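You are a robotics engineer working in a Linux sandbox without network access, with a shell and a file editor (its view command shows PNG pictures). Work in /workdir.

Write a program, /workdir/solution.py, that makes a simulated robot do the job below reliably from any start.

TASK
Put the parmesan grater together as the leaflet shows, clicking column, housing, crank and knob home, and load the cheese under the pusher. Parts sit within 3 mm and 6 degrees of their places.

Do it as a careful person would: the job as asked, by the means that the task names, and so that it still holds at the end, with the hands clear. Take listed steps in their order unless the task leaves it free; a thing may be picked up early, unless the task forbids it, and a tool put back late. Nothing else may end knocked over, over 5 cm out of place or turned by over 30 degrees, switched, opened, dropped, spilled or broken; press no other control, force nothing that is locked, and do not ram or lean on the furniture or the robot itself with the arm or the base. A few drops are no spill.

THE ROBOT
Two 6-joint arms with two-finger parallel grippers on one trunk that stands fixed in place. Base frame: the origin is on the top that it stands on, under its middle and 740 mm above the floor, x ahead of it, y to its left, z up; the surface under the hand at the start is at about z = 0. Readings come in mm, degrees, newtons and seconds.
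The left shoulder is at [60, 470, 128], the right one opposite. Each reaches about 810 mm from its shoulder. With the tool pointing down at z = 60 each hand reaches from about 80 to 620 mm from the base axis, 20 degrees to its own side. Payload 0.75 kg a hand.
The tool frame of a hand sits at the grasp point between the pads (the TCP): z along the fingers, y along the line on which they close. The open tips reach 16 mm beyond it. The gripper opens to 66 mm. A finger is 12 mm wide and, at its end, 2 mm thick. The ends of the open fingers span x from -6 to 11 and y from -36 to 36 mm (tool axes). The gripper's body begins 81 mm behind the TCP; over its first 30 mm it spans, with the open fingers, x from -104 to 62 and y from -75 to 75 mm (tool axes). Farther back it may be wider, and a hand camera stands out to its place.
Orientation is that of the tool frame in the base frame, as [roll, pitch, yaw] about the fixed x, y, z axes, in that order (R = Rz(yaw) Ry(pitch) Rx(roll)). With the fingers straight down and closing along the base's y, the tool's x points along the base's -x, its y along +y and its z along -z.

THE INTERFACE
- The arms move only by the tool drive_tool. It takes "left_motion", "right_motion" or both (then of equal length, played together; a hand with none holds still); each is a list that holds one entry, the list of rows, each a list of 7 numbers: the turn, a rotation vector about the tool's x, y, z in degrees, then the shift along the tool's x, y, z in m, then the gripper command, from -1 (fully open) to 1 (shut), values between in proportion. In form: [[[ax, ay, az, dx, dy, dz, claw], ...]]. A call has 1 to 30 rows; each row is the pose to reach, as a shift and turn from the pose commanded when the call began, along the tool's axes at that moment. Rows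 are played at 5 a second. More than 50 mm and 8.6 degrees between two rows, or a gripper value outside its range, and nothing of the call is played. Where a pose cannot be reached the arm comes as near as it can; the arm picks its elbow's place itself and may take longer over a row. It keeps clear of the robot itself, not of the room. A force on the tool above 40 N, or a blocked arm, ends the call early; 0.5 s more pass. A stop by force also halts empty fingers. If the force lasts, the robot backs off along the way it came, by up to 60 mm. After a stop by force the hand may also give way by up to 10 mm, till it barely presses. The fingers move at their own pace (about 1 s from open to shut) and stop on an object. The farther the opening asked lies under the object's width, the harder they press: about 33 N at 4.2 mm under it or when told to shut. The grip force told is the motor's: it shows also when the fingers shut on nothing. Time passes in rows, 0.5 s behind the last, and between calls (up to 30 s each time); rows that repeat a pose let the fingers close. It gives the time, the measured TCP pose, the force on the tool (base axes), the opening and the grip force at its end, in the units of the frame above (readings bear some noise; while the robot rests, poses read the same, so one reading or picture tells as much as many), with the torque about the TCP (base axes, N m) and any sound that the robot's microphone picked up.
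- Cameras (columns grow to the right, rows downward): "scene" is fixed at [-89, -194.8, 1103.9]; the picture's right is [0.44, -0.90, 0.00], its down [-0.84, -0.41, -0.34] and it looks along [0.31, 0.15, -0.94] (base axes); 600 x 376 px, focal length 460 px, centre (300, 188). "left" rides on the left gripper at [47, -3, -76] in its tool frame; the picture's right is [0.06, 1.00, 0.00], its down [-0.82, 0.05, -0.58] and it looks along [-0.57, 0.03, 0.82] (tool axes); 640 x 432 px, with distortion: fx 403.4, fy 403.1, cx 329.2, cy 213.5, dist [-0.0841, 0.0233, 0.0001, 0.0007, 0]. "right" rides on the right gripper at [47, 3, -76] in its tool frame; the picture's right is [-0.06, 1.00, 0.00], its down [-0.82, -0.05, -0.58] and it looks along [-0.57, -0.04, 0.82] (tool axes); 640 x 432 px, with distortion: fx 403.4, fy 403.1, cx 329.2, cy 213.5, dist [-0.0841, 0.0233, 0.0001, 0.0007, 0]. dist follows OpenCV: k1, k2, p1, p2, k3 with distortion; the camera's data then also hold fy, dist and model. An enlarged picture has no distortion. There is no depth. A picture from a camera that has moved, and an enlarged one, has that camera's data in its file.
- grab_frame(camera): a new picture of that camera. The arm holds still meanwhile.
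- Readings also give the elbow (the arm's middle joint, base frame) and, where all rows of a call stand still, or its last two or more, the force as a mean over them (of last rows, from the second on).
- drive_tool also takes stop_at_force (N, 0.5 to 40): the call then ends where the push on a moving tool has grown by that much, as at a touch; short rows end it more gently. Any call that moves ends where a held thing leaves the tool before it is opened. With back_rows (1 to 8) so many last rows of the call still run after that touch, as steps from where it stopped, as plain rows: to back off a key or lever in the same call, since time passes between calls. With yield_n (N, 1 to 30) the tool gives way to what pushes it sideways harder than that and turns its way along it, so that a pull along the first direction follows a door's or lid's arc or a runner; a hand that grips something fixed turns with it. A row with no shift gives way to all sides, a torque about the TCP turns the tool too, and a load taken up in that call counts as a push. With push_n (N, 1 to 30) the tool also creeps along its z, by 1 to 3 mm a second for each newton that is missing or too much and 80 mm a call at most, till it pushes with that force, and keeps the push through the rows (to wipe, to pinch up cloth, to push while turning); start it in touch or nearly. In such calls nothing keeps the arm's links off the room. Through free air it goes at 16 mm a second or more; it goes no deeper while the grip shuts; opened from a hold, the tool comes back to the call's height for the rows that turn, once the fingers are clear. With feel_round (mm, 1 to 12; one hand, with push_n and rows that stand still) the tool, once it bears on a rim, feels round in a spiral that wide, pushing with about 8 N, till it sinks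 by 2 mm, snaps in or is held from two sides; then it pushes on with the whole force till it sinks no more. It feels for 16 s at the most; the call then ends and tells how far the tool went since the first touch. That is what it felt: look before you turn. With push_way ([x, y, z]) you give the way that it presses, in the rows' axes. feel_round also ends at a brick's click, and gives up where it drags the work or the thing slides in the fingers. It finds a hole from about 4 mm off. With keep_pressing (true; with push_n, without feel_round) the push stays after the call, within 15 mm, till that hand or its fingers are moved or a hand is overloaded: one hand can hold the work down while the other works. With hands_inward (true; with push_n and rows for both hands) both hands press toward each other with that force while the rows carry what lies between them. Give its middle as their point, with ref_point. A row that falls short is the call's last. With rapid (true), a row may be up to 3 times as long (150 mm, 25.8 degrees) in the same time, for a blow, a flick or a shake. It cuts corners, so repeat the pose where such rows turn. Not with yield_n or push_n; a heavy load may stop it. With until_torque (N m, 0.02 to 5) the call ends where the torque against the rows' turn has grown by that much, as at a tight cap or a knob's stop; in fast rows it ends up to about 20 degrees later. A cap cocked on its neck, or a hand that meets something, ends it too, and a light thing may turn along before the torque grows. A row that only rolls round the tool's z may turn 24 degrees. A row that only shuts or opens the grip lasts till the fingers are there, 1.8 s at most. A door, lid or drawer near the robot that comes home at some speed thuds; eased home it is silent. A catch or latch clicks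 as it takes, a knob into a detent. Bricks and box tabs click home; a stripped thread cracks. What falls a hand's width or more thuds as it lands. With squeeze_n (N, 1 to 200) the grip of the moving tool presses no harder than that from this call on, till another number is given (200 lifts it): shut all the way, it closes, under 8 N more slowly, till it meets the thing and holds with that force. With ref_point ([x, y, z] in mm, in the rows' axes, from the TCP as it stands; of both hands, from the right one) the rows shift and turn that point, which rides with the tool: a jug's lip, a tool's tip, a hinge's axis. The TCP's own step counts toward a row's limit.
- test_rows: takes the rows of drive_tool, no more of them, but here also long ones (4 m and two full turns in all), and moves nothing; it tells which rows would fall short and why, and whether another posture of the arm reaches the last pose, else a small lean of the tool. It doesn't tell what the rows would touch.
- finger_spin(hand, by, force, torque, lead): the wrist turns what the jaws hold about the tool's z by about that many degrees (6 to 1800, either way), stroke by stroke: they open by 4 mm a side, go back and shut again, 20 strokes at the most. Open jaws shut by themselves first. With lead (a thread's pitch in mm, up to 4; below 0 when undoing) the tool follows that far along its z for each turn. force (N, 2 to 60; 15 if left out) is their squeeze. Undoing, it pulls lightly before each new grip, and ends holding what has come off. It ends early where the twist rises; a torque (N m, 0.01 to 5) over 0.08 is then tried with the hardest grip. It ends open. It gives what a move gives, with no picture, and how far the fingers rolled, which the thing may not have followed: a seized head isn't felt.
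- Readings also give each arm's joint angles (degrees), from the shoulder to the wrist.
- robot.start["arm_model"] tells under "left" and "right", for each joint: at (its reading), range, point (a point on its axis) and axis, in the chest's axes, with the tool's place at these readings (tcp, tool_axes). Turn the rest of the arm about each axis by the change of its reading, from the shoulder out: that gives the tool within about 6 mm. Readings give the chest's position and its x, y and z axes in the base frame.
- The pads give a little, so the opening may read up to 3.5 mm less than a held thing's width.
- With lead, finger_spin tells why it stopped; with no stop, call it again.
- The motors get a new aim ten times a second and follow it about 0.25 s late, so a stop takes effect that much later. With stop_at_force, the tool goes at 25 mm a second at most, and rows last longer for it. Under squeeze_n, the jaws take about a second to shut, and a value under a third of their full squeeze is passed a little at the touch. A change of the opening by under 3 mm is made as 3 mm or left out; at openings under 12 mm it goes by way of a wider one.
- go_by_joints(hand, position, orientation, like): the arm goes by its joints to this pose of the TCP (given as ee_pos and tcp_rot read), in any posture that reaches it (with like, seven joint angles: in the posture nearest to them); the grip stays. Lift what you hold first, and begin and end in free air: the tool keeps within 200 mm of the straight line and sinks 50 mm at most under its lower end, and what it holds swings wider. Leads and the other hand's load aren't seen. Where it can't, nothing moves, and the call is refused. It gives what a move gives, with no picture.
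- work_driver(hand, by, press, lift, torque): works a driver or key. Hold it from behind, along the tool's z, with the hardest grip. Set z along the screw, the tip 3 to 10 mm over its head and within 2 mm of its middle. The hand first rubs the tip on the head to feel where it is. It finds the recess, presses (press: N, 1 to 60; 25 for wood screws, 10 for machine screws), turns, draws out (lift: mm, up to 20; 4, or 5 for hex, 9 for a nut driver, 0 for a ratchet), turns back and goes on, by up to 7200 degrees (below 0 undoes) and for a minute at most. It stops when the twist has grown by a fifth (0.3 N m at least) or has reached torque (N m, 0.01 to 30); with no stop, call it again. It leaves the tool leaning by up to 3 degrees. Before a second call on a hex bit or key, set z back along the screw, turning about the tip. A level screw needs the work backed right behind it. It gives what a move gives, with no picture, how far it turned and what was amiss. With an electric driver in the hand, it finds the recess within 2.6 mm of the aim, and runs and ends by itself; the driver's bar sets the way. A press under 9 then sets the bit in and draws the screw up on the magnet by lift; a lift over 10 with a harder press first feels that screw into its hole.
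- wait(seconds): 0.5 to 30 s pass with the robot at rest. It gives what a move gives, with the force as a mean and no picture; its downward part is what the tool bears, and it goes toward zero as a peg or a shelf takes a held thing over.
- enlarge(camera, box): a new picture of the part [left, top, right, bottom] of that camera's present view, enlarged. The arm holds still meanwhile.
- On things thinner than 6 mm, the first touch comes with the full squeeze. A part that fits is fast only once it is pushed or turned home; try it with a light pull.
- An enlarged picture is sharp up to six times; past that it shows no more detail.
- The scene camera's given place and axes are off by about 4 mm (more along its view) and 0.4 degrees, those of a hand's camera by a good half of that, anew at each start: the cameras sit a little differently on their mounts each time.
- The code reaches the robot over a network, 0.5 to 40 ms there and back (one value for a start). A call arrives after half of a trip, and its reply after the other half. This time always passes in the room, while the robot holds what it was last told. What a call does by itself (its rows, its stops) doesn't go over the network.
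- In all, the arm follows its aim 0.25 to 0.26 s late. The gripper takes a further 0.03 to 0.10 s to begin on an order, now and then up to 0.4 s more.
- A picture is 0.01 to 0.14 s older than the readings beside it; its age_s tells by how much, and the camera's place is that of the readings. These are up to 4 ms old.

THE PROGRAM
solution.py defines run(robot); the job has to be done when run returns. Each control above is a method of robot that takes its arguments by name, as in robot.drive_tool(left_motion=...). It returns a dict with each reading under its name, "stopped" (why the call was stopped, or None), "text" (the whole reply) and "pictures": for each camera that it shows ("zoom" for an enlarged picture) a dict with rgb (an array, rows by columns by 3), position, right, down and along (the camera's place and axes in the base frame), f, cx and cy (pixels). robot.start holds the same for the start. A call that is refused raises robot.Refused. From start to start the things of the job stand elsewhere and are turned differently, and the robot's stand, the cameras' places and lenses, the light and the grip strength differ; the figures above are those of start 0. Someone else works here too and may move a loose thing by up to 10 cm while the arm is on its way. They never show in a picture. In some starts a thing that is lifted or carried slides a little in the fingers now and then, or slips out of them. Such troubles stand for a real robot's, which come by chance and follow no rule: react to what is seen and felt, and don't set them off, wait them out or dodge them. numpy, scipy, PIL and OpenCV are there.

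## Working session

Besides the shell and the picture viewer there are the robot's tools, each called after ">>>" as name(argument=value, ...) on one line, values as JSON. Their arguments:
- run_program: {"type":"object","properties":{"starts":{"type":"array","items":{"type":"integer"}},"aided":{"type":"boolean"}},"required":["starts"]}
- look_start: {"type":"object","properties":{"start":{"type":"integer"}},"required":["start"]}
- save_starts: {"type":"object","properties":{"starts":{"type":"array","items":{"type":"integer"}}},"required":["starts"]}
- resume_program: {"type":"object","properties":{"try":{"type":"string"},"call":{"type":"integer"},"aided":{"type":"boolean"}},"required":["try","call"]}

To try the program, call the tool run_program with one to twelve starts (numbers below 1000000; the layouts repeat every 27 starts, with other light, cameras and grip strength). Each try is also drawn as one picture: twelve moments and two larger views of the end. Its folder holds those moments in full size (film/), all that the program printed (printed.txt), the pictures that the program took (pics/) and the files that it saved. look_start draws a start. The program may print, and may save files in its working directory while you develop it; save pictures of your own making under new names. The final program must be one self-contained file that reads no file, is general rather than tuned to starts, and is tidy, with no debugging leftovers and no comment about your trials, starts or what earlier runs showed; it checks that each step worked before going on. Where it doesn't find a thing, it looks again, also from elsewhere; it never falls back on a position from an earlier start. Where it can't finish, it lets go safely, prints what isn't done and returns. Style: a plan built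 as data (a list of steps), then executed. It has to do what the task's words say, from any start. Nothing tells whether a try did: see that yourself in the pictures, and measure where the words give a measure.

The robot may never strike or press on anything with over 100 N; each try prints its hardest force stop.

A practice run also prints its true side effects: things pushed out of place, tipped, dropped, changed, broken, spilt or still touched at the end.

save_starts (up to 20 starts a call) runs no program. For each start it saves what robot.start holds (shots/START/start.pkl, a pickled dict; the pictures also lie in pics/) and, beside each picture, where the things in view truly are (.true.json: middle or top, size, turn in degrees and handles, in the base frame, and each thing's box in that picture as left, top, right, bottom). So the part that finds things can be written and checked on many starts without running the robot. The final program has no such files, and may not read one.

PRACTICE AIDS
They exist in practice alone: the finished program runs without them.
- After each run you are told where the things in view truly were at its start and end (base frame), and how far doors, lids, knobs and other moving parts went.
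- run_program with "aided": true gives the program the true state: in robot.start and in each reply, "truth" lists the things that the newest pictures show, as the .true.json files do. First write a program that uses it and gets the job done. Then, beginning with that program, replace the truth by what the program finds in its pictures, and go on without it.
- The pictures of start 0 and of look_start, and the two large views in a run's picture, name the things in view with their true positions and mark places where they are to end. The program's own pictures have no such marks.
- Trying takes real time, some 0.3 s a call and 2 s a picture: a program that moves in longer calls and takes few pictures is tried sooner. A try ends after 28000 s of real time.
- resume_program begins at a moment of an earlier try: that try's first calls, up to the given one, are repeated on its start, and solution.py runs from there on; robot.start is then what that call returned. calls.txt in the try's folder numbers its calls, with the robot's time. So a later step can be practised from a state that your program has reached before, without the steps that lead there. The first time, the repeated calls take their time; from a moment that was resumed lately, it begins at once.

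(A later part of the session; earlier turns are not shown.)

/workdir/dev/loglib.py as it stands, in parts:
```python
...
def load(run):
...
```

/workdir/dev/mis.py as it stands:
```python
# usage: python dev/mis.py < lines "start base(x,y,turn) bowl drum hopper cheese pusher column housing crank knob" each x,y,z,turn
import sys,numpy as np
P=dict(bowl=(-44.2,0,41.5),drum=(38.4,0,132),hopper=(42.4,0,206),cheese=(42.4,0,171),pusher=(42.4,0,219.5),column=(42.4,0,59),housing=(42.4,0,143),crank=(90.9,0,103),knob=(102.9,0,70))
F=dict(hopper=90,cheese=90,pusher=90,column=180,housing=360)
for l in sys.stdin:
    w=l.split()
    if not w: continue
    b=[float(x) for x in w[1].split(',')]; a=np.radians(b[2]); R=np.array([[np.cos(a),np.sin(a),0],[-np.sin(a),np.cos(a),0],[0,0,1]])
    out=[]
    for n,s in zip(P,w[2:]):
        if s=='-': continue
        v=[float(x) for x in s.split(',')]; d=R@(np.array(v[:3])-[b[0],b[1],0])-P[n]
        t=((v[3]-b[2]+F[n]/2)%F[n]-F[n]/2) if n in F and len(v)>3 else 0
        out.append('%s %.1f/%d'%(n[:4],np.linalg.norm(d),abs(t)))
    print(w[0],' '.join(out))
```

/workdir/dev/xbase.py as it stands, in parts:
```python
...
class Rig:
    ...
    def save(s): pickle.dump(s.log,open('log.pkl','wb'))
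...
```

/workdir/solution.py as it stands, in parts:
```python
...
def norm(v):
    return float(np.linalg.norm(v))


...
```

View /workdir/pics/m.png

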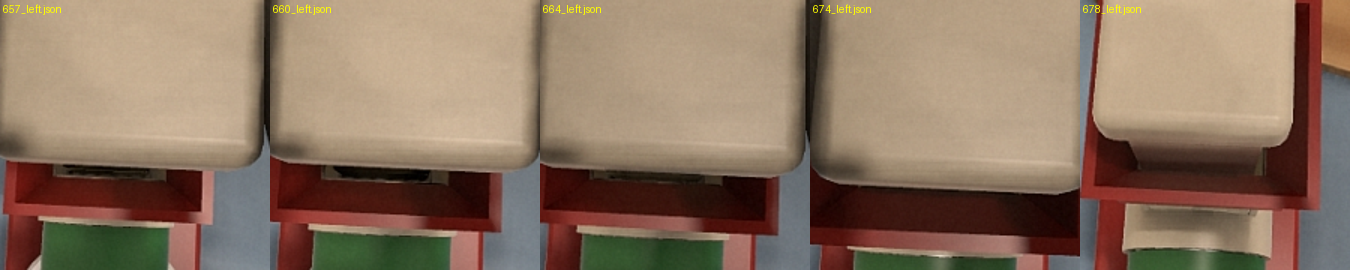

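>>> run_program(starts=[152,153,154,155])

```text
start 152: the program ran to its end; ended at 890 s after 537 calls; force stops 0; side effects: none; picture: runs/033_start152/film.png
truly, at the start (base frame, mm): grater base middle [277.0, 87.0, 19.0], turned -87.0 degrees; cheese bowl middle [350.0, 429.0, 35.0], turned -124.0 degrees; grating drum middle [216.0, 362.0, 46.0], turned -80.0 degrees; grater hopper middle [408.0, -300.0, 28.0], turned -50.0 degrees; parmesan chunk middle [441.0, 390.0, 28.0], turned 178.0 degrees; cheese pusher middle [218.0, -91.0, 45.0], turned -173.0 degrees; grater column middle [94.0, -170.0, 19.0], turned -102.0 degrees; grater housing middle [417.0, -104.0, 71.0], turned 179.0 degrees; grater crank middle [203.0, -274.0, 26.0], turned 117.0 degrees; grater knob middle [326.0, -125.0, 29.0], turned -69.0 degrees; red napkin middle [297.0, -518.0, 20.0], its own corners [[263.0, -462.0, 1.0], [216.0, -531.0, 3.0], [271.0, -599.0, 16.0], [409.0, -434.0, 24.0]], 24% lying open; small parts board middle [308.0, 352.0, 13.0], turned -98.0 degrees; leaflet middle [607.0, 84.0, 133.0], turned -91.0 degrees; table caddy middle [547.0, -513.0, 13.0], turned -90.0 degrees; wide parts board middle [320.0, -194.0, 12.0], turned -90.0 degrees
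truly, at the end (base frame, mm): grater base middle [277.0, 86.0, 19.0], turned -86.0 degrees; cheese bowl middle [274.0, 128.0, 41.0], turned 81.0 degrees; grating drum middle [279.0, 49.0, 132.0], turned 3.0 degrees; grater hopper middle [280.0, 44.0, 206.0], turned 94.0 degrees; cheese pusher middle [282.0, 44.0, 220.0], turned -177.0 degrees; grater column middle [279.0, 45.0, 59.0], turned 93.0 degrees; grater housing middle [279.0, 45.0, 143.0], turned -87.0 degrees; grater crank middle [283.0, -3.0, 103.0], turned 4.0 degrees; grater knob middle [284.0, -16.0, 70.0], turned 3.0 degrees; small parts board middle [308.0, 352.0, 13.0], turned -98.0 degrees; red napkin middle [297.0, -518.0, 20.0], its own corners [[263.0, -462.0, 1.0], [216.0, -531.0, 3.0], [271.0, -599.0, 16.0], [409.0, -434.0, 24.0]], 24% lying open; wide parts board middle [320.0, -194.0, 12.0], turned -90.0 degrees; roasting pan middle [550.0, 475.0, 12.0], turned -90.0 degrees; orange t-shirt middle [282.0, 636.0, 32.0], its own corners (two of the hem, then the upper outer ends) [[361.0, 640.0, 1.0], [289.0, 632.0, 1.0], [233.0, 734.0, 1.0], [337.0, 559.0, 1.0]], the middle of its top edge [198.0, 659.0, 5.0], 20% lying open; table caddy middle [547.0, -513.0, 13.0], turned -90.0 degrees; leaflet middle [607.0, 84.0, 133.0], turned -91.0 degrees
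survey: the left camera does not make out the base
bowl: the bowl is no longer where it was
The grater is put together and loaded.

start 153: the program ran to its end; ended at 940 s after 633 calls; force stops 0; side effects: none; picture: runs/033_start153/film.png
truly, at the start (base frame, mm): grater base middle [321.0, -24.0, 19.0], turned -100.0 degrees; cheese bowl middle [406.0, 245.0, 35.0], turned 5.0 degrees; grating drum middle [228.0, 226.0, 46.0], turned -68.0 degrees; grater hopper middle [371.0, -395.0, 28.0], turned -64.0 degrees; parmesan chunk middle [240.0, 367.0, 16.0], turned -102.0 degrees; cheese pusher middle [311.0, -244.0, 45.0], turned -154.0 degrees; grater column middle [149.0, -220.0, 41.0], turned -127.0 degrees; grater housing middle [582.0, -267.0, 29.0], turned 102.0 degrees; grater crank middle [148.0, -304.0, 20.0], turned 22.0 degrees; grater knob middle [448.0, -397.0, 29.0], turned -28.0 degrees; small parts board middle [320.0, 230.0, 13.0], turned -90.0 degrees; leaflet middle [597.0, -26.0, 133.0], turned -86.0 degrees; wide parts board middle [320.0, -290.0, 12.0], turned -90.0 degrees; roasting pan middle [550.0, 375.0, 12.0], turned -90.0 degrees
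truly, at the end (base frame, mm): grater base middle [322.0, -24.0, 19.0], turned -100.0 degrees; cheese bowl middle [331.0, 20.0, 41.0], turned 177.0 degrees; grating drum middle [315.0, -62.0, 132.0], turned -10.0 degrees; grater hopper middle [314.0, -65.0, 206.0], turned 170.0 degrees; parmesan chunk middle [314.0, -64.0, 171.0], turned 169.0 degrees; cheese pusher middle [316.0, -66.0, 220.0], turned 169.0 degrees; grater column middle [314.0, -66.0, 59.0], turned -100.0 degrees; grater housing middle [314.0, -66.0, 143.0], turned -100.0 degrees; grater crank middle [306.0, -113.0, 103.0], turned 145.0 degrees; grater knob middle [304.0, -126.0, 70.0], turned -10.0 degrees; wide parts board middle [320.0, -290.0, 12.0], turned -90.0 degrees; small parts board middle [320.0, 230.0, 13.0], turned -90.0 degrees; orange t-shirt middle [282.0, 536.0, 32.0], its own corners (two of the hem, then the upper outer ends) [[361.0, 540.0, 1.0], [289.0, 532.0, 1.0], [233.0, 634.0, 1.0], [337.0, 459.0, 1.0]], the middle of its top edge [198.0, 559.0, 5.0], 20% lying open; roasting pan middle [550.0, 375.0, 12.0], turned -90.0 degrees; red napkin middle [298.0, -618.0, 20.0], its own corners [[263.0, -562.0, 1.0], [216.0, -631.0, 3.0], [271.0, -699.0, 16.0], [410.0, -534.0, 24.0]], 24% lying open
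The grater is put together and loaded.

start 154: the program ran to its end; ended at 789 s after 511 calls; force stops 0; side effects: none; picture: runs/033_start154/film.png
truly, at the start (base frame, mm): grater base middle [273.0, 81.0, 19.0], turned -93.0 degrees; cheese bowl middle [392.0, 305.0, 35.0], turned -90.0 degrees; grating drum middle [228.0, 326.0, 46.0], turned -74.0 degrees; grater hopper middle [410.0, -295.0, 25.0], turned 35.0 degrees; parmesan chunk middle [338.0, 407.0, 28.0], turned -73.0 degrees; cheese pusher middle [297.0, -217.0, 45.0], turned -58.0 degrees; grater column middle [157.0, -291.0, 41.0], turned 7.0 degrees; grater housing middle [481.0, -134.0, 51.0], turned -178.0 degrees; grater crank middle [211.0, -201.0, 26.0], turned 103.0 degrees; grater knob middle [210.0, -104.0, 29.0], turned 61.0 degrees; wide parts board middle [299.0, -185.0, 12.0], turned -83.0 degrees; small parts board middle [320.0, 330.0, 13.0], turned -90.0 degrees; leaflet middle [596.0, 75.0, 133.0], turned -90.0 degrees
truly, at the end (base frame, mm): grater base middle [273.0, 81.0, 19.0], turned -93.0 degrees; cheese bowl middle [277.0, 123.0, 41.0], turned -137.0 degrees; grating drum middle [271.0, 43.0, 132.0], turned -3.0 degrees; grater hopper middle [271.0, 39.0, 206.0], turned 177.0 degrees; cheese pusher middle [272.0, 40.0, 219.0], turned 87.0 degrees; grater column middle [271.0, 39.0, 59.0], turned -93.0 degrees; grater housing middle [271.0, 39.0, 143.0], turned -93.0 degrees; grater crank middle [270.0, -9.0, 103.0], turned -5.0 degrees; grater knob middle [270.0, -22.0, 70.0], turned -3.0 degrees; small parts board middle [320.0, 330.0, 13.0], turned -90.0 degrees; red napkin middle [297.0, -518.0, 20.0], its own corners [[263.0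, -462.0, 1.0], [216.0, -531.0, 3.0], [271.0, -599.0, 16.0], [409.0, -434.0, 24.0]], 24% lying open; wide parts board middle [299.0, -185.0, 12.0], turned -83.0 degrees; roasting pan middle [550.0, 475.0, 12.0], turned -90.0 degrees; orange t-shirt middle [282.0, 636.0, 32.0], its own corners (two of the hem, then the upper outer ends) [[361.0, 640.0, 1.0], [289.0, 632.0, 1.0], [233.0, 734.0, 1.0], [337.0, 559.0, 1.0]], the middle of its top edge [198.0, 659.0, 5.0], 20% lying open; table caddy middle [547.0, -513.0, 13.0], turned -90.0 degrees; leaflet middle [596.0, 75.0, 133.0], turned -90.0 degrees
pusher: stopped in row 6 (right hand): the held thing left the tool; the commanded pose is now the measured one
The grater is put together and loaded.

start 155: the program ran to its end; ended at 817 s after 577 calls; force stops 0; side effects: none; picture: runs/033_start155/film.png
truly, at the start (base frame, mm): grater base middle [296.0, -9.0, 19.0], turned -84.0 degrees; cheese bowl middle [372.0, 275.0, 35.0], turned 18.0 degrees; grating drum middle [215.0, 236.0, 46.0], turned -73.0 degrees; grater hopper middle [442.0, -402.0, 24.0], turned 28.0 degrees; parmesan chunk middle [274.0, 327.0, 28.0], turned -100.0 degrees; cheese pusher middle [319.0, -279.0, 45.0], turned -72.0 degrees; grater column middle [111.0, -169.0, 15.0], turned -55.0 degrees; grater housing middle [450.0, -215.0, 71.0], turned -69.0 degrees; grater crank middle [209.0, -368.0, 26.0], turned 102.0 degrees; grater knob middle [314.0, -425.0, 12.0], turned -179.0 degrees; small parts board middle [308.0, 238.0, 13.0], turned -91.0 degrees; wide parts board middle [320.0, -290.0, 12.0], turned -90.0 degrees; leaflet middle [606.0, -45.0, 133.0], turned -89.0 degrees; roasting pan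 middle [550.0, 375.0, 12.0], turned -90.0 degrees
truly, at the end (base frame, mm): grater base middle [296.0, -9.0, 19.0], turned -84.0 degrees; cheese bowl middle [292.0, 36.0, 41.0], turned -150.0 degrees; grating drum middle [300.0, -48.0, 132.0], turned 6.0 degrees; grater hopper middle [301.0, -51.0, 206.0], turned 96.0 degrees; parmesan chunk middle [302.0, -53.0, 171.0], turned 96.0 degrees; cheese pusher middle [303.0, -51.0, 220.0], turned -174.0 degrees; grater column middle [301.0, -51.0, 59.0], turned 96.0 degrees; grater housing middle [301.0, -51.0, 143.0], turned -84.0 degrees; grater crank middle [306.0, -99.0, 103.0], turned 7.0 degrees; grater knob middle [308.0, -111.0, 70.0], turned -174.0 degrees; wide parts board middle [320.0, -290.0, 12.0], turned -90.0 degrees; small parts board middle [307.0, 238.0, 13.0], turned -91.0 degrees; roasting pan middle [550.0, 375.0, 12.0], turned -90.0 degrees; red napkin middle [298.0, -618.0, 20.0], its own corners [[263.0, -562.0, 1.0], [216.0, -631.0, 3.0], [271.0, -699.0, 16.0], [410.0, -534.0, 24.0]], 24% lying open
The grater is put together and loaded.
```

```bash
cd /workdir; rm -f pics/m.png; python - <<'EOF'
import glob,json,os,numpy as np
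from PIL import Image,ImageDraw
rows=[]
for r,xy in (('032_start150',(349,39)),('033_start152',(279,45)),('033_start154',(271,39))):
    p=np.array([*xy,186.]); ims=[]
    for f in sorted(glob.glob(f'/workdir/runs/{r}/pics/*.json'),key=lambda f:int(os.path.basename(f).split('_')[0])):
        j=json.load(open(f)); d=p-j['position']; n=np.linalg.norm(d)
        if int(os.path.basename(f).split('_')[0])>400 and 'zoom' not in f and 185<n<340 and -d[2]/n>0.92 and d@j['along']/n>0.97:
            u,v=[j['f']*(d@j[k])/(d@j['along'])+j[c] for k,c in (('right','cx'),('down','cy'))]
            im=Image.open(f[:-4]+'png').crop((int(u-90),int(v-90),int(u+90),int(v+90))).resize((200,200)); ImageDraw.Draw(im).text((3,3),r[-3:]+' '+os.path.basename(f),fill='yellow'); ims.append(im)
    rows.append(ims[-7:])
m=Image.new('RGB',(200*max(map(len,rows)),600))
for k,ims in enumerate(rows):
    for i,im in enumerate(ims): m.paste(im,(200*i,200*k))
m.save('/workdir/pics/m.png')
EOF
python dev/mis.py <<'EOF'
152 277,86,-86 274,128,41 279,49,132 280,44,206,94 - 282,44,220,-177 279,45,59,93 279,45,143,-87 283,-3,103 284,-16,70
153 322,-24,-100 331,20,41 315,-62,132 314,-65,206,170 314,-64,171,169 316,-66,220,169 314,-66,59,-100 314,-66,143,-100 306,-113,103 304,-126,70
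154 273,81,-93 277,123,41 271,43,132 271,39,206,177 - 272,40,219,87 271,39,59,-93 271,39,143,-93 270,-9,103 270,-22,70
155 296,-9,-84 292,36,41 300,-48,132 301,-51,206,96 302,-53,171,96 303,-51,220,-174 301,-51,59,96 301,-51,143,-84 306,-99,103 308,-111,70
EOF
cmp solution.py /tmp/final_032.py && echo same; head -32 solution.py; grep -n -i "start [0-9]\|trial run\|earlier run\|debug\|pickle\|open(" solution.py; tail -32 solution.py
```

```text
152 bowl 2.2/0 drum 1.5/0 hopp 0.3/0 push 2.1/1 colu 1.6/1 hous 1.6/1 cran 1.7/0 knob 0.7/0
153 bowl 1.5/0 drum 0.4/0 hopp 1.0/0 chee 1.9/1 push 1.5/1 colu 0.7/0 hous 0.7/0 cran 0.6/0 knob 0.7/0
154 bowl 2.8/0 drum 0.3/0 hopp 0.4/0 push 1.9/0 colu 0.4/0 hous 0.4/0 cran 1.9/0 knob 2.4/0
155 bowl 1.3/0 drum 0.8/0 hopp 0.6/0 chee 2.4/0 push 2.6/0 colu 0.6/0 hous 0.6/0 cran 0.6/0 knob 1.3/0
same
"""Puts the parmesan grater together and loads it.

The hands' cameras find each part by laying its shape on their pictures; the same pictures correct
the soft arms' readings. PLAN, at the end of the file, lists the leaflet's steps. Each is checked,
by its click or by sight, before the next begins, and is tried again if it went wrong.
"""
import copy
import itertools
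import math
import re
from collections import namedtuple
from functools import cached_property, lru_cache

import cv2
import numpy as np
from scipy.spatial.transform import Rotation

# ----------------------------------------------------------------------------------------------
# Poses (4 x 4, millimetres and degrees) and the arms' kinematics
# ----------------------------------------------------------------------------------------------
X, Y, Z = np.eye(3)
SIDE = {"left": 1.0, "right": -1.0}
OTHER = {"left": "right", "right": "left"}
UPPER_ARM, FOREARM, HAND_LENGTH = np.array([59.55, 0.0, 300.0]), 300.0, 199.8
JOINT_LOW = np.array([-175.0, -104.0, 2.0, -175.0, -105.0, -175.0])
JOINT_HIGH = np.array([175.0, 70.0, 178.0, 175.0, 126.0, 175.0])


def unit(v):
    v = np.asarray(v, float)
    return v / np.maximum(np.linalg.norm(v, axis=-1, keepdims=True), 1e-12)

                return self.clear_hands(step)
            except Mishap as mishap:
                print(f"withdrawing: {mishap}")


LEFT_FIRST, RIGHT_FIRST = ("left", "right"), ("right", "left")
PLAN = [
    Step("bowl", LEFT_FIRST, "base", depth=6),
    Step("column", RIGHT_FIRST, "base", depth=20, push=CLICK),
    Step("housing", RIGHT_FIRST, "column", depth=16, push=CLICK),
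    Step("drum", ("left",), "housing", depth=64, lead=40, push=3),
    Step("crank", ("right",), "drum", depth=13, lead=50, push=CLICK, braced=True),
    Step("knob", ("right",), "crank", depth=18, lead=45, push=CLICK, braced=True),
    Step("hopper", RIGHT_FIRST, "housing", depth=12),
    Step("cheese", LEFT_FIRST, "housing", depth=8, lead=38, push=0, drop=41, squeeze=5),
    Step("pusher", RIGHT_FIRST, "housing", depth=24, lead=35, push=0, drop=1.5),
]
STEPS = {step.part: step for step in PLAN}


def run(robot):
    fitter, step = Fitter(robot), None
    going = fitter.persist()
    for _ in range(2 * len(PLAN)):
        pending = [step for step in PLAN if step.part not in fitter.done]
        if not pending or not going:
            break
        step = pending[0]
        going = fitter.persist(step)
    fitter.withdraw(step)
    left = [step.part for step in PLAN if step.part not in fitter.done]
    print("Not done: " + ", ".join(left) if left else "The grater is put together and loaded.")
```

View /workdir/pics/m.png

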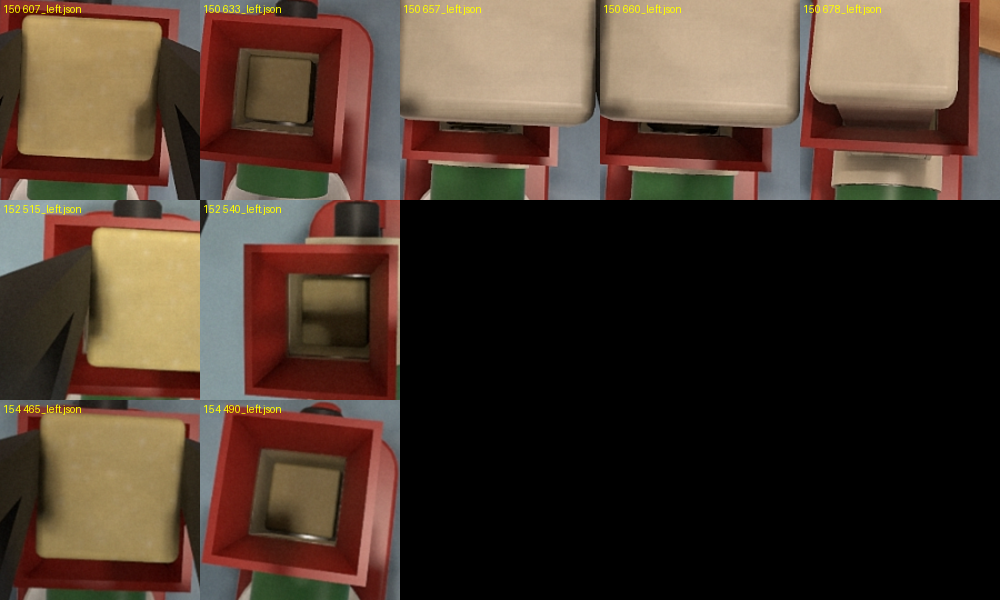

